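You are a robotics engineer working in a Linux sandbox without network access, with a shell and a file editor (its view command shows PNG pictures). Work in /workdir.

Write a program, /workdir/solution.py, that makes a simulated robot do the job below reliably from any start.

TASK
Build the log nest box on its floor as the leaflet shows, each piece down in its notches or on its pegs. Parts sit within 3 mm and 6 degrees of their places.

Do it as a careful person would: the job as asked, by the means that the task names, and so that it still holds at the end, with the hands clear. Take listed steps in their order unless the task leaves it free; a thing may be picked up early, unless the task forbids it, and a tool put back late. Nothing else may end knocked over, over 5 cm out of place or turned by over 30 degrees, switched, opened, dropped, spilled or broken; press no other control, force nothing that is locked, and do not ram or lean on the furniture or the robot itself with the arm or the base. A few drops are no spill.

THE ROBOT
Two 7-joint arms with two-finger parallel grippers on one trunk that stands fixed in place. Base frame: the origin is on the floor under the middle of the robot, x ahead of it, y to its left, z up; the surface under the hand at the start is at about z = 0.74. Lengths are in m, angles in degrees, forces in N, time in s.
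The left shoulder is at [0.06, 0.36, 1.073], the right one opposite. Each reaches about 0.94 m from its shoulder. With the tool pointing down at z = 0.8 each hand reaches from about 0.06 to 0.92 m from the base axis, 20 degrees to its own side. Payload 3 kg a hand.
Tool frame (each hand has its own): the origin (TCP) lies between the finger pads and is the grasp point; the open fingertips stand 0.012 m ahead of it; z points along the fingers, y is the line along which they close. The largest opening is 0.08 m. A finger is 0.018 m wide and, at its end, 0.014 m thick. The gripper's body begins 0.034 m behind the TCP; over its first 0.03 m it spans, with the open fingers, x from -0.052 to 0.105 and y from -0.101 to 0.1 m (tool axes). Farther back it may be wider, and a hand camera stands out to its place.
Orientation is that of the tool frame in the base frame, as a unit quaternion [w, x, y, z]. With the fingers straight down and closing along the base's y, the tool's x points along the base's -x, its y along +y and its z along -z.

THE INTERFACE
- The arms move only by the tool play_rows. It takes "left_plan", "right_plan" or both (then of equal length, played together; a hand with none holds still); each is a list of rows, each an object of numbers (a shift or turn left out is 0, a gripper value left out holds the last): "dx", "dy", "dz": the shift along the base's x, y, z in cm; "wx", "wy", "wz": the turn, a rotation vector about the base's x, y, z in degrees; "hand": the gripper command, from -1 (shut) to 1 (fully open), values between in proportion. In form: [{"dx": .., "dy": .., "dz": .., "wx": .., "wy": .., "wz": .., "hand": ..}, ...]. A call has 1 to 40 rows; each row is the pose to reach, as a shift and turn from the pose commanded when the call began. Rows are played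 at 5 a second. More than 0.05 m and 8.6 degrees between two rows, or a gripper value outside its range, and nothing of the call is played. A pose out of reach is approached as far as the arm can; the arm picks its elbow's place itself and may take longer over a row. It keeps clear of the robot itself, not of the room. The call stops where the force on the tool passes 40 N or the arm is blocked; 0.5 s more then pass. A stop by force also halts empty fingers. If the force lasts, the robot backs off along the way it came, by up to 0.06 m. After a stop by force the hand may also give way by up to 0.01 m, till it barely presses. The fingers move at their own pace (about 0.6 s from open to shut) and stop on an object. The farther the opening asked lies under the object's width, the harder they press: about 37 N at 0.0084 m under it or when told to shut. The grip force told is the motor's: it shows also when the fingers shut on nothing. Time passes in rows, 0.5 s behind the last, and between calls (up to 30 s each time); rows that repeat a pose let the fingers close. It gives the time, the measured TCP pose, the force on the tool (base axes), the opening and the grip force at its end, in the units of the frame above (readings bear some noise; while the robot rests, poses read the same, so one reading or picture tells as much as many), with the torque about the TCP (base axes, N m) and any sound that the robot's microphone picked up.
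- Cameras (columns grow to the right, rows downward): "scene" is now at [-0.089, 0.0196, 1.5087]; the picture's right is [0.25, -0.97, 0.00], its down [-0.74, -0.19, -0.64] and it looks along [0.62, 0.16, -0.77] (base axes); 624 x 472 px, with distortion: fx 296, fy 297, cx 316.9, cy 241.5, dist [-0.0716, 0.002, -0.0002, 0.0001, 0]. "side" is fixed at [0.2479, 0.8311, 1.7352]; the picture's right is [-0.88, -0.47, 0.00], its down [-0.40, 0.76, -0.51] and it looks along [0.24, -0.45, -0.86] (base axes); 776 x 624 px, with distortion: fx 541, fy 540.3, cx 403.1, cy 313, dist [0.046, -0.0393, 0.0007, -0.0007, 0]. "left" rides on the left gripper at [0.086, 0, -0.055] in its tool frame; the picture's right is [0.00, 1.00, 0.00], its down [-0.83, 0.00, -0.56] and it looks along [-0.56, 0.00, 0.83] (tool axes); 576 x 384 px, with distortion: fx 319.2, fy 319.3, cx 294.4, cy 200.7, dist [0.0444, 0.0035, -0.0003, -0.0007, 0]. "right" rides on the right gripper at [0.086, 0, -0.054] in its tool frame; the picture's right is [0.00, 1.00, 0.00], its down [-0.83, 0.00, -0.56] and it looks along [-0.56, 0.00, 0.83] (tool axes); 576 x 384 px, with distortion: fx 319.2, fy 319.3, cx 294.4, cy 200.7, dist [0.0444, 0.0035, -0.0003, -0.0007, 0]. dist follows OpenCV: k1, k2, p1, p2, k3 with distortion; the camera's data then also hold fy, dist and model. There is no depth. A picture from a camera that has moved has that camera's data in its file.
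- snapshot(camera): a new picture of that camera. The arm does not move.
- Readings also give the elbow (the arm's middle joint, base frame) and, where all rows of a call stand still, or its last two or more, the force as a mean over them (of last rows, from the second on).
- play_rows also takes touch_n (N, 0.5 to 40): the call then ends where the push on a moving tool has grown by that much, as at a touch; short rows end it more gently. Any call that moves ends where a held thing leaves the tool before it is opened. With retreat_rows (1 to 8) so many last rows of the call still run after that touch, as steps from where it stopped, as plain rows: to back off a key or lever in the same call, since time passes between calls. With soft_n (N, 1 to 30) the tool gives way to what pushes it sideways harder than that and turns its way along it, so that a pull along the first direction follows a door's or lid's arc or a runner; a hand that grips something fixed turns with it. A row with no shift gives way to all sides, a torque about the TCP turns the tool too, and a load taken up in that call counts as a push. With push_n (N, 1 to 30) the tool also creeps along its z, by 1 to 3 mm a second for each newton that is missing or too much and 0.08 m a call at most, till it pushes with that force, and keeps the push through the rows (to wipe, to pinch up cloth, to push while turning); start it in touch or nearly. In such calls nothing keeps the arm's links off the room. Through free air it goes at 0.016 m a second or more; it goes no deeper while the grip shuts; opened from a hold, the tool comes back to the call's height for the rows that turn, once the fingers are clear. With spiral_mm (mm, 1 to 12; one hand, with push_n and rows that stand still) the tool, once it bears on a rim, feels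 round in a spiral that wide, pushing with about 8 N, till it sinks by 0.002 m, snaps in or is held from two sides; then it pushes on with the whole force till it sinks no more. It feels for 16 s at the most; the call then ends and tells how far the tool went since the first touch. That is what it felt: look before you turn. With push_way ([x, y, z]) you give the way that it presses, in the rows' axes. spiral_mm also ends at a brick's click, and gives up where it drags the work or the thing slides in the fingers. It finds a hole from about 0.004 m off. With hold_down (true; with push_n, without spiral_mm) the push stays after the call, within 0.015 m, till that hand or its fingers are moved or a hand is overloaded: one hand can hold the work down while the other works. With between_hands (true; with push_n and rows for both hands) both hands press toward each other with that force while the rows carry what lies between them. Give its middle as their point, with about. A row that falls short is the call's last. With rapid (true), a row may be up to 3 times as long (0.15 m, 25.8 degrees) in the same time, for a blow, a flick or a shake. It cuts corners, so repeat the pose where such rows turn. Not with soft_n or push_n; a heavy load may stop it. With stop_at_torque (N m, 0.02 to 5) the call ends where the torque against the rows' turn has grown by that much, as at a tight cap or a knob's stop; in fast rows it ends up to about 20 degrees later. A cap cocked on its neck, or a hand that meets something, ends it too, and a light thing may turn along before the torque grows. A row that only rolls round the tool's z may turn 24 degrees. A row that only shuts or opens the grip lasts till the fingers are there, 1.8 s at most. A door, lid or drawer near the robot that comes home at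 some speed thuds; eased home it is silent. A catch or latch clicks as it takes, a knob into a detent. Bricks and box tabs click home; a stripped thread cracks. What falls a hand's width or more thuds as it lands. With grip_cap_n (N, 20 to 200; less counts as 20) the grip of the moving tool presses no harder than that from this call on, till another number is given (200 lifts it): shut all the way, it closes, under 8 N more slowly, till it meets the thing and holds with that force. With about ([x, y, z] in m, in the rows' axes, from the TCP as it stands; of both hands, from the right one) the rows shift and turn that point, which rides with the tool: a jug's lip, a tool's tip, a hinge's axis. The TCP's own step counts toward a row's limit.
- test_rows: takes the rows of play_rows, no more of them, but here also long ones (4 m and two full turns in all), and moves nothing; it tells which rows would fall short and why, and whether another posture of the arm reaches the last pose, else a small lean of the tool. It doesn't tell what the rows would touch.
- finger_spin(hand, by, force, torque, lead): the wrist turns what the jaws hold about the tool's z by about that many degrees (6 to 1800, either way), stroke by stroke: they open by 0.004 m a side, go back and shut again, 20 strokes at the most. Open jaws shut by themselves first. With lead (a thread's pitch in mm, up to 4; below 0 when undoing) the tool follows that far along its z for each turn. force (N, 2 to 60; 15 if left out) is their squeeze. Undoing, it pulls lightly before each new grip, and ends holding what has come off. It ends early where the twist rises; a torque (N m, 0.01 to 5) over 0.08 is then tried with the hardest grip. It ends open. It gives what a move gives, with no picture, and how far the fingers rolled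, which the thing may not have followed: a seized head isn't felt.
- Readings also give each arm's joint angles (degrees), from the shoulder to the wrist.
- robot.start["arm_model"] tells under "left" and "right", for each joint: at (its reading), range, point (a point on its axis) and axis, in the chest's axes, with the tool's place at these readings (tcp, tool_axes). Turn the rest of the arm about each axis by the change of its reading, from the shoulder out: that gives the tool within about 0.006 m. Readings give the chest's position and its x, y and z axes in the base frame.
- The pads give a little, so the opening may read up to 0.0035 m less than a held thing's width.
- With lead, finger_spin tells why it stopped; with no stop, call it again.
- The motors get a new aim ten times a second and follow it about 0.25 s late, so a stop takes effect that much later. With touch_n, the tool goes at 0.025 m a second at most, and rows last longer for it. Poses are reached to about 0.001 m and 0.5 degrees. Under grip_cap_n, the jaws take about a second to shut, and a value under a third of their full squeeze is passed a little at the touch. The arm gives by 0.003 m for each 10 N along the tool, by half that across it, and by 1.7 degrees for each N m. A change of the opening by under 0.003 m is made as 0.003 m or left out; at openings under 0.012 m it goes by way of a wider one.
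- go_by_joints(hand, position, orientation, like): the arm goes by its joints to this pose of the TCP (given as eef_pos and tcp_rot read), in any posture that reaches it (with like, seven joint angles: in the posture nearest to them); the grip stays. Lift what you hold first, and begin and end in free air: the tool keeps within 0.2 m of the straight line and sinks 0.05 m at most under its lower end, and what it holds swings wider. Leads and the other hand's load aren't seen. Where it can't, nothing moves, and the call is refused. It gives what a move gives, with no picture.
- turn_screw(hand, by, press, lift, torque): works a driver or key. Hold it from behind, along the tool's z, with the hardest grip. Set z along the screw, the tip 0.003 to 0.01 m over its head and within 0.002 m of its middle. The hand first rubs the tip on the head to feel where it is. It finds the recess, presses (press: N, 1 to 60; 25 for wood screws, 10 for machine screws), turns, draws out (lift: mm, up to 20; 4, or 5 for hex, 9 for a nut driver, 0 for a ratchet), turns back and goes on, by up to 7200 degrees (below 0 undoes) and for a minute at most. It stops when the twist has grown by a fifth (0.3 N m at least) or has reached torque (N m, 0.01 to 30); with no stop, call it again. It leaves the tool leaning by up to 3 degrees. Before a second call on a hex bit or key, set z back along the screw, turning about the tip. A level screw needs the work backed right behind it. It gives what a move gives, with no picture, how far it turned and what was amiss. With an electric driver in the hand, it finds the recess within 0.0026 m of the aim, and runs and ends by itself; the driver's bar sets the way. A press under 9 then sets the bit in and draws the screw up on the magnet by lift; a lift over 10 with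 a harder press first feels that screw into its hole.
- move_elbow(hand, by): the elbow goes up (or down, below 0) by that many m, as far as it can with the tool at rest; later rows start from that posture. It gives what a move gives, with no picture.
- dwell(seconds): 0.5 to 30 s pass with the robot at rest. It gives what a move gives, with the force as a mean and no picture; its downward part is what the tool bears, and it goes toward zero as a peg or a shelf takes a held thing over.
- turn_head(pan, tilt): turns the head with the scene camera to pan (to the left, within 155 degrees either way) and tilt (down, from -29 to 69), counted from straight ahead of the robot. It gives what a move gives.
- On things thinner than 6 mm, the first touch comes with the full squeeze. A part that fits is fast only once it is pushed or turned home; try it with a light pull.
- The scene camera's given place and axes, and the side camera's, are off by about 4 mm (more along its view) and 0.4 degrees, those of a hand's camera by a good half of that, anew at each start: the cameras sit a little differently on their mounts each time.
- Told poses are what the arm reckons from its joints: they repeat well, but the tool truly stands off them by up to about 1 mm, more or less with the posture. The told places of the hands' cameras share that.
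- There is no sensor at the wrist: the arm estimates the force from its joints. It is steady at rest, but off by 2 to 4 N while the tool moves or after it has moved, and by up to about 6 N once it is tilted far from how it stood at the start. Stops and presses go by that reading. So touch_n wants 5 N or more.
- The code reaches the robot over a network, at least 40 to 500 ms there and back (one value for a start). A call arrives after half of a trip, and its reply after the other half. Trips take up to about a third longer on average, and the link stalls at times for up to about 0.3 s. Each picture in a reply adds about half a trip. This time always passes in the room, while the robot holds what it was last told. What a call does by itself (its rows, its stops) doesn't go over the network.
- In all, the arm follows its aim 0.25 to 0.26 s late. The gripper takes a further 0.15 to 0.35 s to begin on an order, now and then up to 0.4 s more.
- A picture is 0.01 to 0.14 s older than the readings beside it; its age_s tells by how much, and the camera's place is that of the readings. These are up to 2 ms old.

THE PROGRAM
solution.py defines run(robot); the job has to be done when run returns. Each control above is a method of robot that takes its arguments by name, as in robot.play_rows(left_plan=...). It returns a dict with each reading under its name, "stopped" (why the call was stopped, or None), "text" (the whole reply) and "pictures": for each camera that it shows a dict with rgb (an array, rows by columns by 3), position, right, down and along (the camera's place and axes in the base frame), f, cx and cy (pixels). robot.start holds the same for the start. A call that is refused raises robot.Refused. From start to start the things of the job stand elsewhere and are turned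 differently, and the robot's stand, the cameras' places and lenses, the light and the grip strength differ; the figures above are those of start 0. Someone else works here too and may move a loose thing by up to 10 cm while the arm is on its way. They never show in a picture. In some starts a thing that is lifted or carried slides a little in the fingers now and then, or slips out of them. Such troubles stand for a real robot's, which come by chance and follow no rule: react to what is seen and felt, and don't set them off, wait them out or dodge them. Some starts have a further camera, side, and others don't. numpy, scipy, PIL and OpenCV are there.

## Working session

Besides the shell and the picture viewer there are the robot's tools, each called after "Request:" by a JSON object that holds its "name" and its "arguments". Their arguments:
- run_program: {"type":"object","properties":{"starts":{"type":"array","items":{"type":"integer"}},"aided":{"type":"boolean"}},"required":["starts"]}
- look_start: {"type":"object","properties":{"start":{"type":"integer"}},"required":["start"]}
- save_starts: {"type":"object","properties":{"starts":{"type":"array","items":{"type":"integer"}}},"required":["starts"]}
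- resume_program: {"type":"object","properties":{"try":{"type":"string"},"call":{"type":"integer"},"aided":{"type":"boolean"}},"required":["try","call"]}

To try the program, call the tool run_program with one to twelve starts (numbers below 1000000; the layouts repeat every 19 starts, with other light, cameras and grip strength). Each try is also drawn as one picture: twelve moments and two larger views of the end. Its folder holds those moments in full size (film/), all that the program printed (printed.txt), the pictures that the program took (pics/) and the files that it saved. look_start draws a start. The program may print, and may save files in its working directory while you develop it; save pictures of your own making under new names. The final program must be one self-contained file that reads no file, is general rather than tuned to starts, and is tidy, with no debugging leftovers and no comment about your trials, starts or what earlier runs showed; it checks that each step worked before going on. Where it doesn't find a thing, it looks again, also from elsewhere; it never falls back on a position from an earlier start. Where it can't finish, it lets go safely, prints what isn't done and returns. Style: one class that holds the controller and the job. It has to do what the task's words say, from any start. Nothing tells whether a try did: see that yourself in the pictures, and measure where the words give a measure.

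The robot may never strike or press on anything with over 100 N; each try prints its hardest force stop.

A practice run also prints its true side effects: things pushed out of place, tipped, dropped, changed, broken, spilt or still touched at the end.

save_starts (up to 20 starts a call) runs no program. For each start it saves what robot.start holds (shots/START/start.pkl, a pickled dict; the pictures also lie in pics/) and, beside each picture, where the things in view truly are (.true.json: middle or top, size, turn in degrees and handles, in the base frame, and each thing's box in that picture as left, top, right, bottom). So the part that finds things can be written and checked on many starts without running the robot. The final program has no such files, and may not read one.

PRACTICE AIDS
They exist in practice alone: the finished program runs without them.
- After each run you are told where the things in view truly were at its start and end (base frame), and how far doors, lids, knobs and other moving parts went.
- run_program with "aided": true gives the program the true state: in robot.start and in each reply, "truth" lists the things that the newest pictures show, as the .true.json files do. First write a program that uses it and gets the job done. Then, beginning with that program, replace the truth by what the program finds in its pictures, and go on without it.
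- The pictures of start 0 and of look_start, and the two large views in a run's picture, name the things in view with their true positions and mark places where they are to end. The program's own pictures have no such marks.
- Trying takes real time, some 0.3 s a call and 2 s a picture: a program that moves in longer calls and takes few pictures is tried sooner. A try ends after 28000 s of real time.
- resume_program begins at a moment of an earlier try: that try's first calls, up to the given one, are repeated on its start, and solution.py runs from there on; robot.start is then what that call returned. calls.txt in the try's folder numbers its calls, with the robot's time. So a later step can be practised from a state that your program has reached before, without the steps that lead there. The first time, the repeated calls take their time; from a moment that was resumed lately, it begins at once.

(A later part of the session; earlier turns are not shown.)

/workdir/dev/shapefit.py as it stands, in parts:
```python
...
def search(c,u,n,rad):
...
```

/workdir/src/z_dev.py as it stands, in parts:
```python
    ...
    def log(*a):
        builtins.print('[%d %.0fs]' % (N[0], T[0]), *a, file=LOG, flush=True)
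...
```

```bash
cd /workdir; sed -n 330,600p src/e_job.py; cat src/z_dev.py
```

```text
        """Looks whether a loose part and its neighbours lie as they should, and corrects the part's pose."""
        views, others = [self.look(hand)], without(self.scene(), part)
        fit(views, [([part], leeway(part))], self.scene(), (12, 8, 5, 3, 2, 2))
        rolled = likeness(views, changed(part, pose=part.pose @ frame(roll=90)), others) if part.kind in LOGS else 0
        if likeness(views, part, others) < max(0.6 - self.lenience(), rolled - 0.04):
            raise RuntimeError(f"the {part.kind} does not lie as expected")
        if part.kind == "long log" and peg_likeness(views, part.pose, others) > 0.32 + self.lenience() / 2:
            raise RuntimeError("the long log shows the ridge's peg")
        for other in without(self.loose, part):
            share, amount = agreement([shrunk(views[0])], other, self.scene())
            if amount > 30 and share < 0.35:
                raise RuntimeError(f"a {other.kind} is no longer where it was")

    def reach(self, hand, tool, opening):
        """Goes along the fingers to the pose, ready to stop at a touch."""
        self.reaching = Record(hand=hand, opening=opening)
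        self.play(hand, [backed(tool, way) for way in range(85, -1, -5)], touch_n=8)
        if apart(self.tool(hand), tool)[0] > 3.5 * MM:
            raise RuntimeError(f"the {hand} hand met something")

    def approach(self, plan):
        """Brings the fingers to the plan's part, after a close look at it."""
        plan.part.pose = plan.start
        self.travel(plan.hand, backed(plan.start @ plan.grip, 90), plan.opening)
        self.confirm(plan.hand, plan.part)
        self.reach(plan.hand, plan.part.pose @ plan.grip, plan.opening)

    def squeeze(self, hand, width):
        """Shuts the fingers, with a halt just short of the part so that they meet it gently."""
        self.set_fingers(hand, width + 3)
        shut = self.set_fingers(hand, 0) or self.set_fingers(hand, 0)
        if not shut or abs(self.width(hand) - width) > 1 + width / 10:
            raise RuntimeError(f"the {hand} fingers did not close on their part")

    def pick(self, plan):
        """Takes the plan's part up. One that lies askew may be wedged, so it is drawn straight up."""
        self.approach(plan)
        self.squeeze(plan.hand, plan.width)
        self.loose, self.held = without(self.loose, plan.part), plan
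        self.withdraw(plan.hand, UP if askew(plan.part) else None)

    def sight(self):
        """Measures how the held part sits in the fingers, and gives the picture."""
        plan = self.held
        view, tool = self.look(plan.hand), self.tool(plan.hand)
        plan.part.pose = tool @ inv(plan.grip)
        fit_held(shrunk(view), plan.part, tool)
        plan.seat = inv(plan.part.pose) @ tool
        return view

    def sight_house(self):
        """Measures, in one picture, both the held part and where the house stands, unless a roof hides that."""
        views, part = [self.sight()], self.held.part
        if agreement([shrunk(views[0])], part, [])[0] < (0.3 if part.kind == "chimney" else 0.44) - self.lenience():
            raise RuntimeError(f"the {part.kind} does not sit in the fingers as it should")
        if part.kind == "roof":
            return
        self.house = self.house_at(self.house[0].pose, len(self.house) - 1)
        scene = self.scene() + [part]
        fit(views, [(self.house, HOUSE)], scene, (8, 5, 3, 2, 2))
        if joint_agreement(views, self.house, scene) < 0.35:
            raise RuntimeError("the house is no longer as it was")

    def shortfall(self, goal):
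        """By how many mm the held part stays above the goal."""
        return (self.tool(self.held.hand) - goal @ self.held.seat)[:3, 3] @ self.held.up / MM

    def lower(self, goal, start):
        """Brings the held part down onto the goal by touch, from that height."""
        plan = self.held
        heights = [*range(start, 20, -5), 20, 19, 17, *range(15, 0, -2), -0.3]
        self.reaching = Record(hand=plan.hand, opening=plan.release)
        self.play(plan.hand, [raised(goal, height, plan.up) @ plan.seat for height in heights], touch_n=8)

    def seat_on(self, goal, start):
        """Lowers a piece into its place, and tells whether it went down.

        A log or a gable that sticks in its notches is wiggled home. A chimney that stops on its peg is pressed;
        failing that, it feels round for the hole.
        """
        hand, kind = self.held.hand, self.held.part.kind
        self.lower(goal, start)
        for least, most, yaws, press in PRESSES.get(kind, ()):
            if least <= self.shortfall(goal) < most:
                tool = self.tool(hand)
                poses = [tool @ twist(np.r_[0, 0, 0, tool[2, :3] * np.radians(yaw)]) for yaw in yaws]
                self.play(hand, poses, push_way=[0, 0, -1], **press)
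        return self.shortfall(goal) < (7 if kind == "chimney" else 3)

    def release(self):
        """Lets go and draws the hand back."""
        plan, self.held = self.held, None
        self.set_fingers(plan.hand, plan.release)
        self.withdraw(plan.hand)

    def set_down(self, plan):
        self.travel(plan.hand, raised(plan.goal, 70) @ plan.seat)
        self.sight()
        self.move(plan.hand, raised(plan.goal, 70) @ plan.seat)
        self.lower(plan.goal, 65)
        if self.shortfall(plan.goal) > 8 + 4 * self.setbacks:
            self.ground *= height_map([changed(plan.part, pose=plan.goal)]) == 0
            raise RuntimeError(f"something lies where the {plan.part.kind} was to be set down")
        self.release()
        plan.part.pose = plan.goal
        self.loose.append(plan.part)
        self.confirm(plan.hand, plan.part)

    def fetch(self, plan):
        self.pick(plan)
        self.set_down(plan)

    def put_away(self):
        """Sets the held part down on the open table. An arm that finds no way there takes its waiting posture."""
        held = self.held
        held.part.pose = self.tool(held.hand) @ inv(held.grip)
        grip = Record(hand=held.hand, pose=held.grip, width=held.width, cost=0)
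        plan = self.first_workable(self.plans_aside(held.part, [make_hold(grip, held.part.pose, 0, 0)], self.set_down))
        if not plan:
            self.park(held.hand)
            raise RuntimeError(f"found no way to set the {held.part.kind} down")
        self.held = plan
        self.set_down(plan)

    def shove(self, plan):
        """Presses lightly on the part's top and drags it."""
        self.approach(plan)
        tool = raised(plan.part.pose @ plan.grip, -2)
        self.play(plan.hand, [tool, tool] + [frame(*shift) @ tool for shift in plan.path])
        self.withdraw(plan.hand)
        plan.part.pose = plan.goal
        self.confirm(plan.hand, plan.part)

    def hand_over(self, plan):
        """One hand lifts a part that lies on its side; the other takes it over by its flanks and stands it up."""
        other, grip = other_than(plan.hand), second_grip(plan.part)
        self.pick(plan)
        self.travel(plan.hand, plan.goal @ plan.grip)
        self.sight()
        self.travel(other, backed(plan.part.pose @ grip, 90), 46)
        self.reach(other, plan.part.pose @ grip, 46)
        self.squeeze(other, 22)
        self.release()
        self.held = changed(plan, hand=other, grip=grip, seat=grip, width=22, release=38)
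        self.put_away()

    def build_in(self, plan):
        hand, part = plan.hand, plan.part
        place = inv(self.house[0].pose) @ plan.goal
        # a roof goes onto its pegs a little uphill from where it comes to rest
        target = self.aim @ raised(place, 2.1 * place[2, 1], place[:3, 1])
        self.pick(plan)
        self.travel(hand, raised(self.house[0].pose @ target, 70, plan.up) @ plan.seat)
        self.sight_house()
        for height, along, across in ATTEMPTS:
            self.move(hand, raised(self.house[0].pose @ target, height, plan.up) @ plan.seat)
            self.sight_house()
            if self.seat_on(self.house[0].pose @ target @ frame(along * MM, across * MM), height - 2):
                break
        else:
            raise RuntimeError(f"the {part.kind} does not go down")
        self.release()
        views = [self.look(hand)]
        part.pose = self.house[0].pose @ place
        fit(views, [(self.house, HOUSE), ([part], IN_PLACE)], self.scene() + [part], (10, 7, 5, 3, 2, 2))
        off, angle = apart(part.pose, self.house[0].pose @ place)
        if off > 6 * MM or angle > 6 or likeness(views, part, self.scene()) < 0.5:
            raise RuntimeError(f"the {part.kind} does not sit in its place")
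        self.house = self.house_at(self.house[0].pose, len(self.house))
        if len(self.house[1:]) in range(6, 17, 2):
            self.plumb()

    def plumb(self):
        """The notches' play adds up: measures how far the top has strayed, and aims the next pieces against it."""
        floor, count, strays = self.house[0].pose, len(self.house[1:]), []
        for view in self.close_views(self.nearer_hand(floor[:3, 3]), floor[:3, 3], back=0.08):
            house = self.house_at(floor, count)
            scene = house + self.loose + self.fixtures
            fit([view], [(house, HOUSE)], scene, (8, 5, 3, 2))
            fit([view], [(house[:3], PLAY), (house[-4:], PLAY)], scene, (3, 2, 2))
            strays.append(untwist(inv(house[0].pose) @ house[-1].pose @ inv(STEPS[count - 1][1])))
        if strays:
            self.strays.append(np.mean(strays, axis=0))
            self.aim = twist(np.clip(-0.7 * self.strays[-1] - 0.45 * sum(self.strays), -1.2 * PLAY, 1.2 * PLAY))

    def clear_hands(self):
        """Draws back a hand that is down among the parts, and puts what is still held on the table."""
        if self.reaching and self.held and self.held.hand == self.reaching.hand:
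            self.withdraw(self.held.hand, self.held.up)
        elif self.reaching:
            self.set_fingers(self.reaching.hand, self.reaching.opening)
            self.withdraw(self.reaching.hand)
        if self.held:
            self.put_away()

    def let_go(self):
        """As a last resort, lowers what is still held straight down till it touches, and leaves it there."""
        if held := self.held:
            held.up, held.part.pose = UP, self.tool(held.hand) @ inv(held.seat)
            height = int((cloud_of([held.part])[:, 2].min() - TABLE) / MM)
            self.lower(raised(held.part.pose, -height), height)
            self.release()

    # ------------------------------------------------------------ the job

    def carry_out(self, plan):
        """Where a plan fails, its places are noted, so that the next one goes another way."""
        try:
            plan.act(plan)
        except self.troubles:
            self.mishaps += [(plan.start @ plan.grip)[:3, 3], self.tool(plan.hand)[:3, 3]]
            raise

    def build_next(self):
        """Gets one more piece to sit, and tells whether that succeeded. After a setback it takes stock anew."""
        count, sure = len(self.house), bool(self.house)
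        self.mishaps, self.setbacks = [], 0
        for _ in range(MOST_MOVES):
            try:
                if sure:
                    self.carry_out(self.plan_next())
                else:
                    self.clear_hands()
                    self.survey()
                if len(self.house) > count:
                    return True
                sure = True
            except self.troubles as trouble:
                print(f"Piece {max(count, 1)}: {trouble}.")
                self.setbacks, sure = self.setbacks + 1, False
                if self.setbacks > MOST_SETBACKS:
                    break
        return False

    def build(self):
        while len(self.house) <= len(STEPS) and self.build_next():
            pass

    def finish(self):
        """Frees and parks both hands, and tells what is not done."""
        for act in (self.clear_hands, self.let_go, *(partial(self.park, hand) for hand in HANDS)):
            try:
                act()
            except self.troubles as trouble:
                print(f"While clearing the hands: {trouble}.")
        left = [kind for kind, _ in STEPS[len(self.house[1:]):]]
        print(f"Not built in: {', '.join(left)}." if left else "The nest box is built.")


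def run(robot):
    builder = NestBoxBuilder(robot)
    builder.build()
    builder.finish()


# ======== development hook (not part of the final program)
def run(robot):
    import pickle, time, traceback, os, builtins
    LOG = open('log.txt', 'w'); FITS = []; N = [0]; T = [0.0]; STATES = []; TRUTH = {}; TOOLS = {}
    def log(*a):
        builtins.print('[%d %.0fs]' % (N[0], T[0]), *a, file=LOG, flush=True)
    class Proxy:
        start = robot.start if 'arm_model' in robot.start else {**pickle.load(open('/workdir/shots/0/start.pkl', 'rb')), **robot.start}
        Refused = robot.Refused
        def __getattr__(s, name):
            def call(**k):
                N[0] += 1
                o = getattr(robot, name)(**k)
                T[0] = o.get('time', T[0])
                if name == 'test_rows':
                    if any('fall short' in q for q in o): log('TEST', o['text'][:300])
                elif name != 'snapshot':
                    h = 'left' if 'left_plan' in k or k.get('hand') == 'left' else 'right'
                    TOOLS[N[0]] = (h, o[h + '_eef_pos'], o[h + '_tcp_rot'], o[h + '_width'], o[h + '_force'], o[h + '_joint angles'])
                    if name == 'go_by_joints': log('UNWIND', h, o[h + '_joint angles'])
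                    if o['stopped'] or 'sound' in o['text'].lower() or 'heard' in o['text'].lower(): log('STOP', h, o['stopped'], o[h + '_eef_pos'], o[h + '_force'], o[h + '_width'], {q: v for q, v in o.items() if 'sound' in q or 'hear' in q})
                    if o[h + '_elbow'][2] < 1.05: log('low elbow', h, o[h + '_elbow'], o[h + '_joint angles'])
                elif 'truth' in o: TRUTH[N[0]] = o['truth']
                return o
            return call
    g = globals()
    def tw(T): return np.array2string(untwist(T) * [1e3, 1e3, 1e3, 57.3, 57.3, 57.3], precision=1, suppress_small=True, max_line_width=200)
    def state(s): return {k: ([(p.kind, p.pose.copy()) for p in v] if k in ('house', 'loose', 'fixtures') else np.packbits(v > 0) if k == 'ground' else dict(v)) for k, v in vars(s).items() if k in ('house', 'loose', 'fixtures', 'ground', 'mounts') and v is not None}
    def dump(): pickle.dump((FITS, STATES, TRUTH, TOOLS), open('fits.pkl', 'wb'))
    real_fit = fit; QUIET = [0]
    def my_fit(views, bodies, scene, radii, mounts=None):
        before = [b[0][0].pose.copy() for b in bodies]
        real_fit(views, bodies, scene, radii, mounts)
        if mounts: log('mounts', *(tw(m) for m in mounts.values()))
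        if len(views) == 1 and views[0].light.shape[0] > 300 and not QUIET[0]:
            FITS.append((views[0].n, views[0].hand, views[0].pose, views[0].width, [(p.kind, p.pose.copy()) for p in (scene + [q for b in bodies for q in b[0] if all(q is not r for r in scene)])], before))
            for (parts, sp), b in zip(bodies, before):
                sa = np.array([agreement(views, p, scene) for p in parts]); p = parts[0]
                log('   fit', p.kind, tw(inv(b) @ p.pose), 'like %.2f' % likeness(views, p, scene), 'agr %.2f amt %d' % (sa[:, 0] @ sa[:, 1] / (sa[:, 1].sum() + 1e-6), sa[:, 1].sum()),
                    'rolled %.2f' % likeness(views, changed(p, pose=p.pose @ frame(roll=90)), without(scene, p)) if p.kind in LOGS else '')
    g['fit'] = my_fit
    real_search = fit_held
    def my_search(view, part, *a):
        views = [view]; b = part.pose.copy(); real_search(view, part, *a); log('   search', part.kind, tw(inv(b) @ part.pose), 'agr %.2f' % agreement(views, part, [])[0])
        FITS.append((views[0].n, views[0].hand, views[0].pose, views[0].width, [(part.kind, part.pose.copy())], [b]))
    g['fit_held'] = my_search
    rng = np.random.default_rng(int(abs(robot.start['left_eef_pos'][0]) * 1e4) + DEV_SEED)
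    DEV_TOPPLE = list(TOPPLE)
    DROPS = {int(rng.choice(steps)): rng.uniform(*share) for steps, share in DEV_DROPS}
    class Dev(NestBoxBuilder):
        drop = None
        def look(s, hand):
            v = super().look(hand); v.n = N[0]; v.width = s.width(hand); return v
        def survey(s):
            n = N[0]; t = time.process_time()
            try: super().survey()
            finally:
                log('survey from', n, 'house', len(s.house) - 1, dict(Counter(p.kind for p in s.loose)), np.sort([getattr(p, 'likeness', 1) for p in s.loose])[:4].round(2), '%.0fs' % (time.process_time() - t))
                for p in s.loose:
                    if askew(p) or lie_of(p) is not UPRIGHT: log('   fallen', p.kind, tw(p.pose), 'askew' if askew(p) else 'lying', '%.2f' % p.likeness)
        def plan_next(s):
            STATES.append((N[0], state(s))); dump()
            if len(s.house) > DEV_STOP: raise KeyError('stop')
            if DEV_SHOVE:
                kind, lean = DEV_SHOVE.pop(0); real, tips = slides, fingertips
                g['slides'] = lambda p: real(p)[-6:]; g['fingertips'] = lambda p: (t for t in tips(p) if t[1] == lean)
                try: plan = next(filter(None, (s.plan_shove(p) for p in sorted(s.loose, key=lambda p: -distance(p, s.house[0])) if p.kind == kind)))
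                finally: g['slides'], g['fingertips'] = real, tips
                log('== test shove', plan.hand, kind, plan.start[:2, 3].round(3), '->', plan.goal[:2, 3].round(3), tw(plan.grip @ DOWN)); return plan
            if DEV_TOPPLE:
                while DEV_TOPPLE:
                    kind = DEV_TOPPLE.pop()
                    plan = next(filter(None, (s.plan_aside(p) for p in s.loose if p.kind == kind and lie_of(p) is UPRIGHT)))
                    s.pick(plan); h = plan.hand; s.travel(h, raised(plan.goal, 90) @ plan.grip); a = rng.choice([-1, 1])
                    s.play(h, [raised(plan.goal, 90 - 3 * k) @ frame(roll=a * 7 * k) @ plan.grip for k in range(9)])
                    s.held = None; s.set_fingers(h, 50); s.play(h, [raised(plan.goal, 66 + 8 * k) @ frame(roll=a * 7 * (8 - k)) @ plan.grip for k in range(9)])
                    plan.part.pose = plan.goal @ frame(roll=90); s.loose.append(plan.part); log('DROP', kind, plan.goal[:2, 3].round(3))
                DEV_TOPPLE.clear(); raise RuntimeError('toppled')
            t = time.process_time(); plan = super().plan_next()
            log('== step', len(s.house), plan.act.__name__, plan.hand, plan.part.kind, plan.part.pose[:2, 3].round(3), '->', plan.goal[:2, 3].round(3), 'cost %.1f open %d' % (plan.cost, plan.opening), 'grip', tw(plan.grip @ DOWN), '%.0fs' % (time.process_time() - t))
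            s.drop = DROPS.pop(len(s.house), None) if plan.act.__name__ == 'build_in' else None
            return plan
        def travel(s, hand, goal, *a, **k):
            if s.drop is not None and s.held:
                poses = s.route(hand, s.tool(hand), goal, s.held); share, s.drop = s.drop, None
                s.play(hand, [s.tool(hand)] + poses[:int(len(poses) * share)]); log('DROP', s.held.part.kind, s.tool(hand)[:3, 3].round(3))
                a = rng.uniform(3, 7) * rng.choice([-1, 1]); s.play(hand, [s.tool(hand) @ frame(roll=k * a) for k in (1, 2, 3, 4)])
                s.set_fingers(hand, s.held.width + 10)
                s.set_fingers(hand, 0)
            super().travel(hand, goal, *a, **k)
        def around(s):
            f = s.house[0].pose; h = s.nearer_hand(f[:3, 3]); b = s.polar(h, f)[0]; cloud = cloud_of(s.scene())
            poses = [frame(*f[:2, 3], cloud_of(s.house)[:, 2].max() + 0.2, b + yaw) @ frame(-0.08, pitch=8) @ DOWN for yaw in (125, 40, 0, -40, -125)]
            return s.look_from(h, [p for p in poses if s.berth(h, p, 80, cloud)[0] < 3])
        def look_from(s, hand, poses):
            V = super().look_from(hand, poses)
            for v in V: FITS.append((v.n, v.hand, v.pose, v.width, [(p.kind, p.pose.copy()) for p in s.scene()], 'view')) if QUIET[0] else 0
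            return V
        def plumb(s):
            QUIET[0] = 1
            try:
                super().plumb(); R = s.house[0].pose[:2, :2]
                log('PLUMB', len(s.house) - 1, 'aim base', (R @ s.aim[:2, 3] * 1e3).round(2), 'yaw %.2f' % heading(s.aim), 'stray', (R @ s.strays[-1][:2] * 1e3).round(2) if s.strays else None)
                if len(s.house) - 1 in DEV_AROUND: s.around()
            finally: QUIET[0] = 0
        def finish(s):
            QUIET[0] = 1
            if len(s.house) > 20 and DEV_AROUND: s.around()
            super().finish()
        def lower(s, goal, *a):
            h = s.held.hand; f0 = np.array(s.readings[h + '_force']); super().lower(goal, *a); r = s.shortfall(goal)
            log('   lower short %.2f' % r, 'dF', (s.readings[h + '_force'] - f0).round(1), 'w', s.readings[h + '_width'], 'err', tw(inv(goal) @ s.tool(h) @ inv(s.held.seat))); return r
        def seat_on(s, goal, *a):
            r = super().seat_on(goal, *a)
            if s.held.part.kind in PRESSES: log('   seat', r, '%.2f' % s.shortfall(goal), s.readings['stopped'], [l for l in s.readings['text'].splitlines() if 'first touch' in l])
            return r
    job = Dev(Proxy()); t0 = time.time()
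    g['print'] = lambda *a: (log('PRINT', *a), builtins.print('[%d]' % N[0], *a))
    if DEV_RESUME:
        st = [q for k, q in pickle.load(open('/workdir/runs/%s/fits.pkl' % DEV_RESUME[0], 'rb'))[1] if k <= DEV_RESUME[1]][-1]
        job.calibrated = True; job.mounts = st['mounts']; job.house, job.loose, job.fixtures = ([make_part(*p) for p in st[k]] for k in ('house', 'loose', 'fixtures'))
        job.ground = np.unpackbits(st['ground'])[:GRID[..., 0].size].reshape(GRID.shape[:2]).astype(np.float32)
    try:
        if DEV_HELD:
            p = [p for p in job.loose if lie_of(p) is not UPRIGHT][0]; job.loose = without(job.loose, p); G = second_grip(p)
            job.held = Record(hand=DEV_HELD, part=p, grip=G, seat=G, width=22, release=38, up=UP)
            for _ in range(3):
                try: job.clear_hands()
                except RuntimeError as e: print(e)
        if DEV_RESUME: job.survey()
        job.build(); job.finish()
    except Exception: log(traceback.format_exc()); builtins.print(traceback.format_exc()[-300:])
    STATES.append((N[0], state(job))); dump()
    builtins.print('built', len(job.house) - 1, 'real %.0f' % (time.time() - t0))


DEV_SEED = 0
DEV_HELD = None
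DEV_AROUND = (99,)
DEV_RESUME = None
DEV_STOP = 99
TOPPLE = []
DEV_SHOVE = []
DEV_DROPS = []
```

```bash
cd /workdir; grep -n -E "survey|PRINT|== step|fallen" runs/054_start148/log.txt | head -80; python dev/ov.py runs/054_start148 344 377; cat dev/ov.py
```

```text
3:[39 88s] survey from 0 house 0 {'chimney': 1, 'roof': 2, 'gable': 2, 'long log': 8, 'short log': 6, 'ridge': 1} [0.77 0.8  0.81 0.84] 20s
4:[40 88s] == step 1 build_in left long log [0.482 0.368] -> [0.52  0.188] cost 7.2 open 38 grip [-18.    0.    4.5   0.    0.    0. ] 5s
7:[48 113s] PRINT Piece 1: the long log does not sit in the fingers as it should.
11:[56 128s] PRINT Piece 1: the long log does not lie as expected.
12:[85 169s] survey from 56 house 0 {'gable': 2, 'chimney': 1, 'roof': 2, 'long log': 8, 'short log': 6, 'ridge': 1} [0.83 0.83 0.84 0.84] 19s
13:[87 195s] == step 1 build_in left long log [0.807 0.487] -> [0.52  0.188] cost 7.6 open 38 grip [-18.    0.    4.5   0.    0.    0. ] 4s
23:[102 224s] == step 2 build_in left long log [0.428 0.387] -> [0.491 0.097] cost 7.9 open 38 grip [-18.    0.    4.5   0.    0.    0. ] 4s
33:[118 264s] == step 3 build_in right short log [ 0.548 -0.076] -> [0.569 0.122] cost 6.8 open 38 grip [-3.   0.   4.5  0.   0.   0. ] 3s
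43:[133 293s] == step 4 build_in right short log [ 0.623 -0.073] -> [0.442 0.164] cost 6.9 open 38 grip [-3.   0.   4.5  0.   0.   0. ] 3s
53:[149 332s] == step 5 build_in left long log [0.542 0.389] -> [0.52  0.188] cost 8.5 open 29 grip [-18.    0.    4.5   0.    0.    0. ] 3s
63:[164 362s] == step 6 build_in left long log [0.373 0.387] -> [0.491 0.097] cost 8.9 open 38 grip [-18.    0.    4.5   0.    0.    0. ] 3s
75:[185 411s] == step 7 build_in right short log [ 0.38  -0.073] -> [0.569 0.123] cost 7.2 open 38 grip [-3.   0.   4.5  0.   0.   0. ] 2s
85:[200 441s] == step 8 build_in right short log [ 0.659 -0.319] -> [0.442 0.163] cost 7.7 open 38 grip [-3.   0.   4.5  0.   0.   0. ] 2s
96:[220 490s] == step 9 build_in left long log [0.677 0.366] -> [0.52  0.188] cost 9.4 open 32 grip [-18.    0.    4.5   0.    0.    0. ] 2s
106:[235 522s] == step 10 build_in left long log [0.633 0.399] -> [0.491 0.098] cost 9.3 open 32 grip [-18.    0.    4.5   0.    0.    0. ] 1s
117:[255 570s] == step 11 build_in right short log [ 0.485 -0.063] -> [0.568 0.124] cost 7.9 open 29 grip [-3.   0.   4.5  0.   0.   0. ] 1s
127:[271 606s] == step 12 build_in left short log [ 0.438 -0.073] -> [0.442 0.164] cost 6.5 open 38 grip [-3.   0.   4.5  0.   0.   0. ] 1s
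138:[291 650s] == step 13 build_in left long log [0.589 0.411] -> [0.521 0.189] cost 7.2 open 38 grip [-18.    0.    4.5   0.    0.    0. ] 1s
148:[306 680s] == step 14 build_in left long log [0.844 0.348] -> [0.491 0.097] cost 11.6 open 38 grip [-41.   0.   7.   0. -22.   0.] 0s
160:[327 726s] == step 15 build_in right gable [ 0.521 -0.337] -> [0.568 0.123] cost 6.2 open 38 grip [ 0.  0. 51.  0.  0.  0.] 0s
170:[342 756s] == step 16 build_in right gable [ 0.457 -0.221] -> [0.443 0.164] cost 6.0 open 38 grip [ 0.  0. 51.  0.  0.  0.] 0s
172:[344 760s] PRINT Piece 16: a ridge is no longer where it was.
173:[374 801s] survey from 344 house 15 {'roof': 2, 'gable': 1, 'chimney': 1, 'ridge': 1} [0.85 0.88 0.91 0.92] 21s
174:[375 801s] == step 16 build_in right gable [ 0.457 -0.222] -> [0.443 0.163] cost 10.0 open 38 grip [ 0.  0. 51.  0.  0.  0.] 0s
176:[377 827s] PRINT Piece 16: a ridge is no longer where it was.
177:[407 868s] survey from 377 house 15 {'gable': 1, 'chimney': 1, 'roof': 2, 'ridge': 1} [0.82 0.87 0.89 0.9 ] 21s
178:[408 868s] == step 16 build_in right gable [ 0.457 -0.222] -> [0.443 0.163] cost 14.0 open 38 grip [ 0.  0. 51.  0.  0.  0.] 0s
180:[410 894s] PRINT Piece 16: a ridge is no longer where it was.
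182:[441 939s] survey from 410 house 15 {'chimney': 1, 'gable': 1, 'roof': 2, 'ridge': 1} [0.82 0.84 0.86 0.89] 21s
183:[442 939s] == step 16 build_in right gable [ 0.457 -0.221] -> [0.443 0.163] cost 14.0 open 38 grip [ 0.  0. 51.  0.  0.  0.] 0s
185:[444 964s] PRINT Piece 16: a ridge is no longer where it was.
186:[474 1006s] survey from 444 house 15 {'gable': 1, 'chimney': 1, 'roof': 2, 'ridge': 1} [0.85 0.85 0.92 0.92] 22s
187:[475 1006s] == step 16 build_in right gable [ 0.457 -0.221] -> [0.443 0.163] cost 14.0 open 38 grip [ 0.  0. 51.  0.  0.  0.] 0s
189:[477 1032s] PRINT Piece 16: a ridge is no longer where it was.
190:[507 1074s] survey from 477 house 15 {'roof': 2, 'gable': 1, 'chimney': 1, 'ridge': 1} [0.84 0.88 0.91 0.91] 23s
191:[508 1074s] == step 16 build_in right gable [ 0.457 -0.221] -> [0.443 0.163] cost 14.0 open 38 grip [ 0.  0. 51.  0.  0.  0.] 0s
193:[510 1101s] PRINT Piece 16: a ridge is no longer where it was.
195:[541 1145s] survey from 510 house 15 {'chimney': 1, 'gable': 1, 'roof': 2, 'ridge': 1} [0.82 0.83 0.84 0.9 ] 22s
196:[542 1145s] == step 16 build_in right gable [ 0.457 -0.222] -> [0.443 0.164] cost 14.0 open 38 grip [ 0.  0. 51.  0.  0.  0.] 0s
198:[544 1171s] PRINT Piece 16: a ridge is no longer where it was.
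199:[574 1216s] survey from 544 house 15 {'roof': 2, 'gable': 1, 'chimney': 1, 'ridge': 1} [0.84 0.86 0.9  0.93] 21s
200:[575 1216s] == step 16 build_in right gable [ 0.457 -0.221] -> [0.443 0.163] cost 14.0 open 38 grip [ 0.  0. 51.  0.  0.  0.] 0s
202:[577 1242s] PRINT Piece 16: a ridge is no longer where it was.
203:[578 1245s] PRINT Not built in: gable, ridge, roof, roof, chimney.
# overlays of logged fits: ov.py rundir n n n ...
from kit import *
d=sys.argv[1]; F,S,*_=pickle.load(open(d+"/fits.pkl","rb")); ims=[]; PM=picmap(d); ns=[int(a) for a in sys.argv[2:]]
for n in ns:
    f=[f for f in F if f[0]==n]
    if not f: ims.append(cv2.resize(load(PM[n])['rgb'],(1152,768))); continue
    n,h,pose,w,scene,before=f[-1]; v=loadview(PM[n],w*1e-3); v.pose=pose
    im=overlay(v,[make_part(*p) for p in scene],2); cv2.putText(im,str(n),(10,30),0,1,(255,255,255),2); ims.append(im)
tile(ims,min(len(ns),2 if len(ns)<5 else 3),'v/a.png',0.75 if len(ns)<5 else .55)
```

View /workdir/v/a.png

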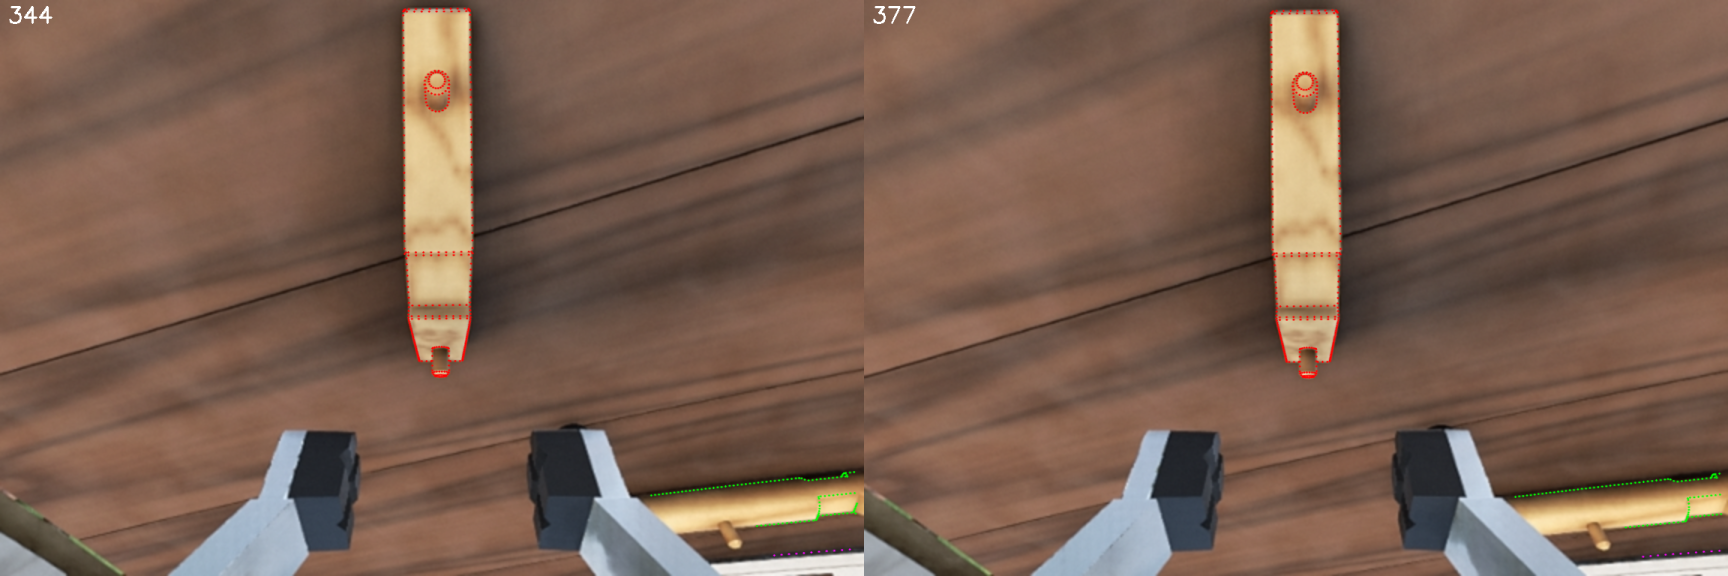

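```bash
cd /workdir; cat dev/kit.py | head -60; sed -n 4,12p runs/054_start148/log.txt; grep -h PRINT runs/04[2-9]_*/log.txt runs/05*/log.txt | sed -E 's/.*PRINT (Piece [0-9]+: )?//' | sort | uniq -c | sort -rn
```

```text
import sys,glob,json,pickle,time,os
import numpy as np, cv2
from PIL import Image
sys.path.insert(0,'/workdir/dev')
from geo import load
G={'__name__':'nb'}
open('/tmp/nb.py','w').write(''.join(open(f).read() for f in sorted(glob.glob('/workdir/src/[a-y]_*.py')))); exec(compile(open('/tmp/nb.py').read(),'/tmp/nb.py','exec'),G)
globals().update({k:v for k,v in G.items() if not k.startswith('__')})
CAMT=np.eye(4); CAMT[:3,:3]=np.array([[0,1,0],[-.829,0,-.559],[-.559,0,.829]]).T; CAMT[:3,3]=[.086,0,-.055]
def loadview(png,width=0.08):
    d=load(png); T=np.eye(4); T[:3]=np.transpose([d[k] for k in('right','down','along','position')])
    return make_view(d,'left' if 'left' in png else 'right',T@inv(CAMT),width)
COL={'floor':(255,0,255),'long log':(0,255,255),'short log':(0,0,255),'gable':(255,0,0),'ridge':(0,255,0),'roof':(255,255,0),'chimney':(255,255,255),'leaflet':(255,0,255)}
def overlay(view,parts,k=2,scene=None):
    im=cv2.resize(view.rgb,None,fx=k,fy=k,interpolation=cv2.INTER_CUBIC)
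    for p in parts:
        i=outline(view,p,scene or parts)
        for u in project(view,apply(p.pose,p.shape.points[i])): cv2.circle(im,tuple(np.round(((u+.5)*k-.5)*8).astype(int)),6,COL[p.kind],-1,cv2.LINE_AA,3)
    return im
def tile(ims,cols,out,scale=1):
    ims=list(ims)
    while len(ims)%cols: ims.append(0*ims[0])
    M=np.vstack([np.hstack(ims[i:i+cols]) for i in range(0,len(ims),cols)])
    Image.fromarray(cv2.resize(M,None,fx=scale,fy=scale,interpolation=cv2.INTER_AREA)).save(out)
def yawof(T): return np.degrees(np.arctan2(T[1,0],T[0,0]))
def desc(p): return '%s %.1f %.1f %.1f y%.1f'%(p.kind,*(p.pose[:3,3]*1e3),yawof(p.pose))
def picmap(d):
    calls=[int(l.split()[0]) for l in open(d+'/calls.txt') if 'snapshot' in l]
    fs=sorted([f for f in glob.glob(d+'/pics/*.png') if '/000_' not in f],key=lambda f:int(os.path.basename(f).split('_')[0]))
    return dict(zip(calls[::-1],fs[::-1]))
[40 88s] == step 1 build_in left long log [0.482 0.368] -> [0.52  0.188] cost 7.2 open 38 grip [-18.    0.    4.5   0.    0.    0. ] 5s
[42 98s]    fit long log [-0.5  0.3  0.5 -0.  -0.  -0. ] like 0.90 agr 0.91 amt 263 rolled 0.67
[48 113s]    search long log [ 2.1  0.2  2.3  0.3 -2.6  0.9] agr 0.39
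[48 113s] PRINT Piece 1: the long log does not sit in the fingers as it should.
[51 118s]    search long log [ 0.1  0.  -0.4  0.  -0.2 -0. ] agr 0.04
[53 124s]    lower short -0.18 dF [-3.8 -1.6  2.3] w 0.0214 err [-0.1  0.  -0.1 -0.1 -0.2  0.2]
[56 128s]    fit long log [16.5  1.   0.2  0.  -0.  -1.1] like 0.32 agr 0.35 amt 280 rolled 0.34
[56 128s] PRINT Piece 1: the long log does not lie as expected.
[85 169s] survey from 56 house 0 {'gable': 2, 'chimney': 1, 'roof': 2, 'long log': 8, 'short log': 6, 'ridge': 1} [0.83 0.83 0.84 0.84] 19s
     80 The nest box is built.
     25 the long log left the fingers.
     17 the short log left the fingers.
     15 the left hand met something.
     11 the roof left the fingers.
     10 the left fingers did not close on their part.
     10 a ridge is no longer where it was.
      7 the floor was not found.
      6 the gable left the fingers.
      5 there is no place to put the short log.
      4 the short log does not lie as expected.
      3 the long log does not sit in its place.
      2 the short log does not sit in the fingers as it should.
      2 the short log does not go down.
      2 the roof does not go down.
      2 the right hand met something.
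      2 the right fingers did not close on their part.
      2 the ridge left the fingers.
      2 the long log does not sit in the fingers as it should.
      2 the long log does not lie as expected.
      1 the right hand did not get where it should.
      1 the long log does not go down.
      1 the left hand did not get where it should.
      1 the gable does not sit in its place.
      1 the chimney does not lie as expected.
      1 found no way to set the short log down
      1 found no short log that a hand can get at.
      1 found no long log that a hand can get at.
      1 found no gable that a hand can get at.
      1 a long log is no longer where it was.
      1 While clearing the hands: there is no place to put the short log.
      1 Not built in: short log, long log, long log, short log, short log, long log, long log, short log, short log, long log, long log, gable, gable, ridge, roof, roof, chimney.
      1 Not built in: roof, chimney.
      1 Not built in: long log, short log, short log, long log, long log, short log, short log, long log, long log, gable, gable, ridge, roof, roof, chimney.
      1 Not built in: gable, ridge, roof, roof, chimney.
```

```bash
cd /workdir; python dev/ov.py runs/054_start148 42 48 56 53; cat dev/t50.py dev/t51.py | head -60
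```

```text
# where and how high parts left the fingers, and where they were found
import sys,re,pickle,numpy as np
for d in sys.argv[1:]:
    try: F,S,TR,TO=pickle.load(open(d+'/fits.pkl','rb'))
    except Exception: continue
    L=open(d+'/log.txt').read().splitlines()
    for i,l in enumerate(L):
        if m:=re.search(r'^\[(\d+).*PRINT Piece (\d+): the (.*) left the fingers',l):
            n=int(m[1]); t=TO[max(k for k in TO if k<=n)]; nxt=[]
            for q in L[i+1:]:
                if '== step' in q or 'PRINT' in q: break
                if 'fallen' in q: nxt.append(re.sub(r' +',' ',q.split('fallen')[1])[:34]+q[-11:])
            print(d[5:],n,m[2],m[3],np.round(t[1],2),nxt)
# house corrections made while a part is held: amount of evidence, correction, and how the lowering went
import sys,re,numpy as np,collections
R=collections.defaultdict(list)
for d in sys.argv[1:]:
    kind=None
    for l in open(d+'/log.txt'):
        if m:=re.search(r'== step (\d+) (\w+) (\w+) ([a-z ]+) \[',l):
            kind=m[4] if m[2]=='build_in' else None; cur=dict(d=d[5:],step=m[1],hand=m[3],fits=[],lows=[],post=None,grip=re.search(r'grip \[(.*?)\]',l)[1].split()); done=False
            if kind: R[kind].append(cur)
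        elif not kind: continue
        elif 'search' in l: pend=True
        elif 'PRINT' in l: kind=None
        elif m:=re.search(r'fit floor \[(.*?)\] like \S+ agr (\S+) amt (\d+)',l):
            v=np.r_[np.array(m[1].split(),float),int(m[3])]
            if pend: cur['fits'].append(v)
            else: cur['post']=v
            pend=False
        elif m:=re.search(r'lower short (\S+)',l): cur['lows'].append(float(m[1]))
for k,r in R.items():
    r=[c for c in r if len(c['fits'])>1 and c['lows']]
    A=np.array([c['fits'][1] for c in r]); S=np.array([c['fits'][0]+c['fits'][1] for c in r])
    print(k,len(r),'amt',np.percentile(A[:,6],[0,5,50,95]).round(),'|x|',np.percentile(abs(S[:,0]),[50,90,100]).round(1),'|y|',np.percentile(abs(S[:,1]),[50,90,100]).round(1),'retries',sum(len(c['lows'])>1 for c in r))
    if k in('roof',):
        for c in r:
            s=c['fits'][0]+c['fits'][1]
            if len(c['lows'])>1 or np.hypot(*s[:2])>1.6: print('   ',c['d'],c['step'],c['hand'][0],c['grip'][0],c['grip'][4],'corr',s[[0,1,5]].round(1),int(c['fits'][0][6]),int(c['fits'][1][6]),np.round(c['lows']),'total',sum(c['fits'])[:2].round(1),'post',c['post'][:3] if c['post'] is not None else None)
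        ok=[c for c in r if c['post'] is not None and len(c['lows'])==1]
        S=np.array([(c['fits'][0]+c['fits'][1])[:2] for c in ok]); P=np.array([c['post'][:2] for c in ok])
        print('rms post fit from corrected',np.sqrt((P**2).mean(0)).round(2),'from uncorrected',np.sqrt(((P+S)**2).mean(0)).round(2))Traceback (most recent call last):
  File "/workdir/dev/ov.py", line 6, in <module>
    if not f: ims.append(cv2.resize(load(PM[n])['rgb'],(1152,768))); continue
                                         ~~^^^
KeyError: 53
```

```bash
cd /workdir; python dev/ov.py runs/054_start148 42 48 51 56; grep -l "ridge is no longer" runs/*/log.txt
```

```text
runs/046_start110/log.txt
runs/053_start132/log.txt
runs/054_start148/log.txt
```

View /workdir/v/a.png

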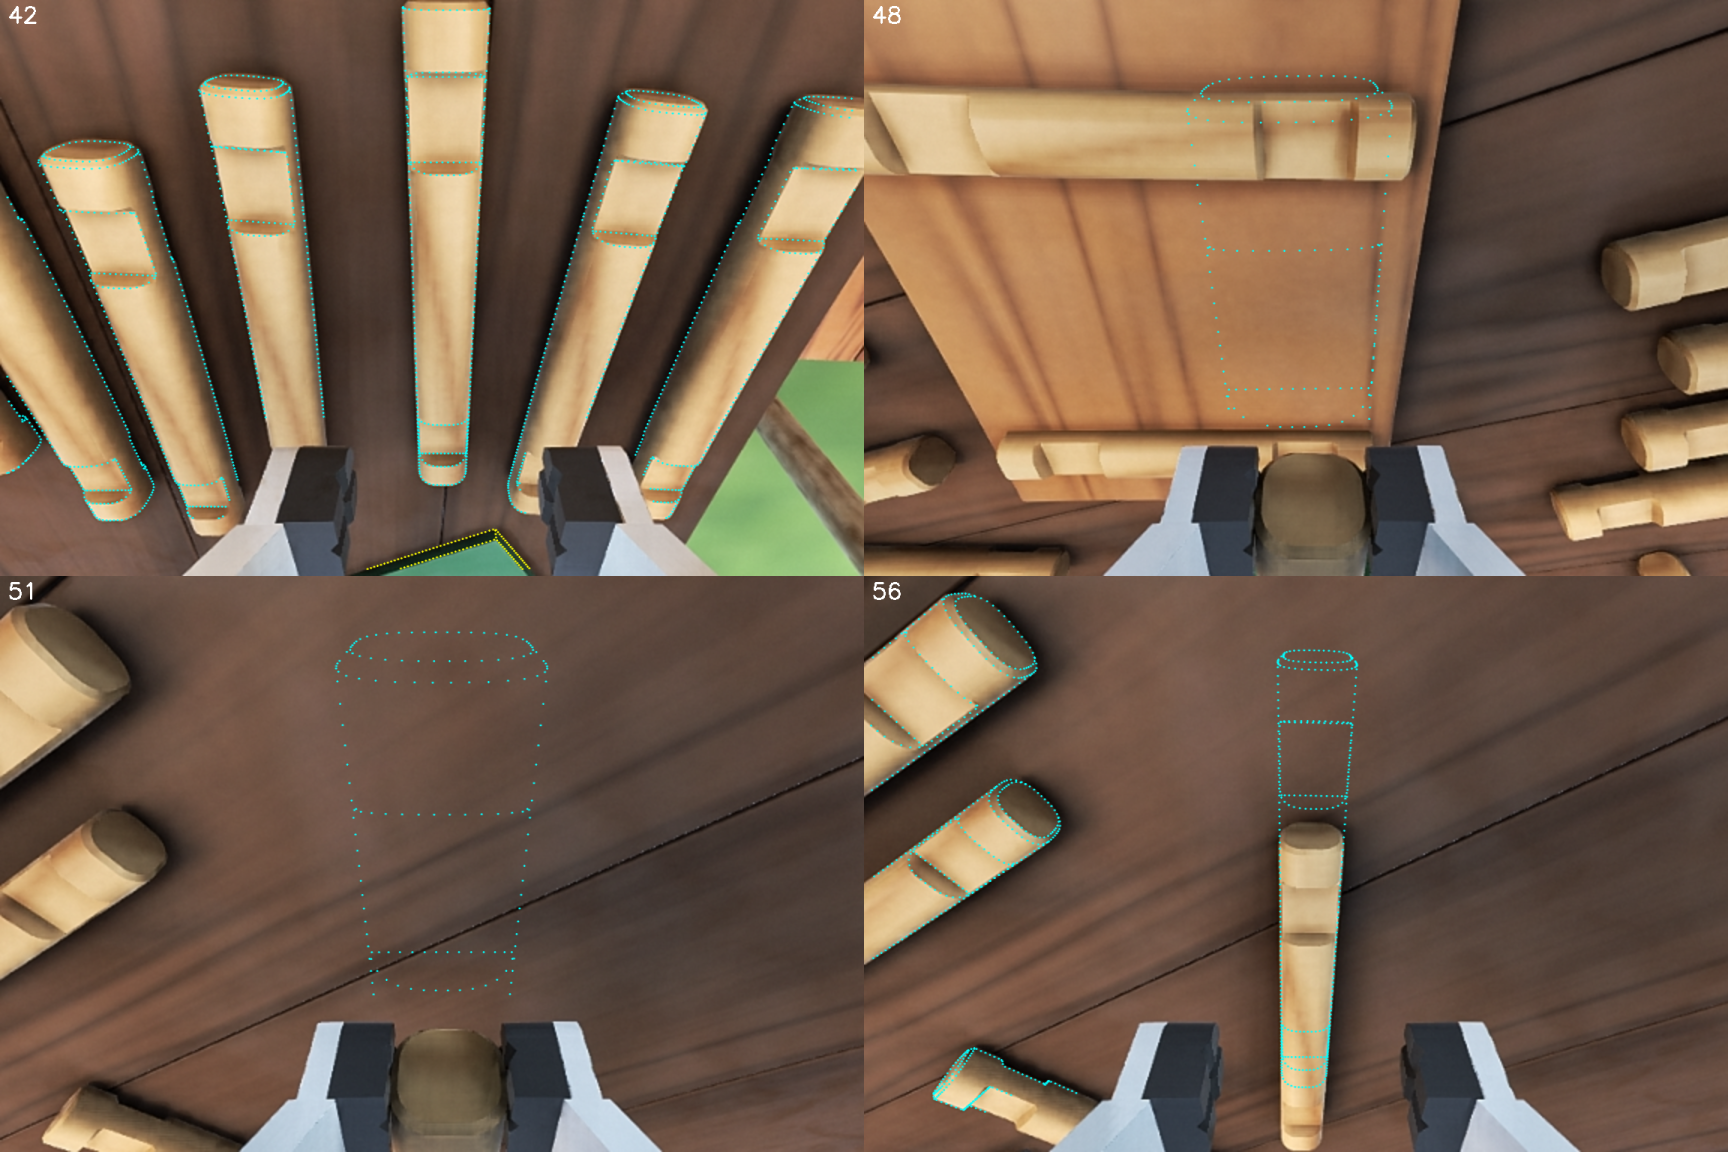

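```bash
cd /workdir; cat > dev/t53.py <<'E'
# margins of the checks by eye
import sys,re,numpy as np,collections
R=collections.defaultdict(list)
for d in sys.argv[1:]:
    pend=False
    try: L=open(d+'/log.txt').read().splitlines()
    except Exception: continue
    for l in L:
        n=l.split()[0][1:]
        if m:=re.search(r'search ([a-z ]+) \[.*agr (\S+)',l): R['held '+m[1]].append((float(m[2]),d[5:],n)); pend=True; continue
        if m:=re.search(r'fit floor \[(.*?)\] like \S+ agr (\S+) amt (\d+)',l):
            a,t=float(m[2]),int(m[3])
            R['house held' if pend else 'house post'].append(((a*t+8)/(t+17),d[5:],n)); post=not pend; pend=False; continue
        if m:=re.search(r'fit ([a-z ]+) \[.*like (\S+) agr \S+ amt \d+ ?(rolled (\S+))?',l):
            k='post ' if 'post' in dir() and post else 'conf '
            R[k+m[1]].append((float(m[2]),d[5:],n))
            if m[4] and k=='conf ': R['margin '+m[1]].append((float(m[2])-float(m[4]),d[5:],n))
        post=False; pend=False
for k,v in sorted(R.items()):
    v.sort(); print(k,len(v),np.percentile([a[0] for a in v],[1,5,50]).round(2),[('%.2f'%a[0],a[1].replace('_start','/'),a[2]) for a in v[:7]])
E
python dev/t53.py runs/04[2-7]_* runs/05[34]_*
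```

```text
Traceback (most recent call last):
  File "/workdir/dev/t53.py", line 9, in <module>
    n=l.split()[0][1:]
      ~~~~~~~~~^^^
IndexError: list index out of range
```

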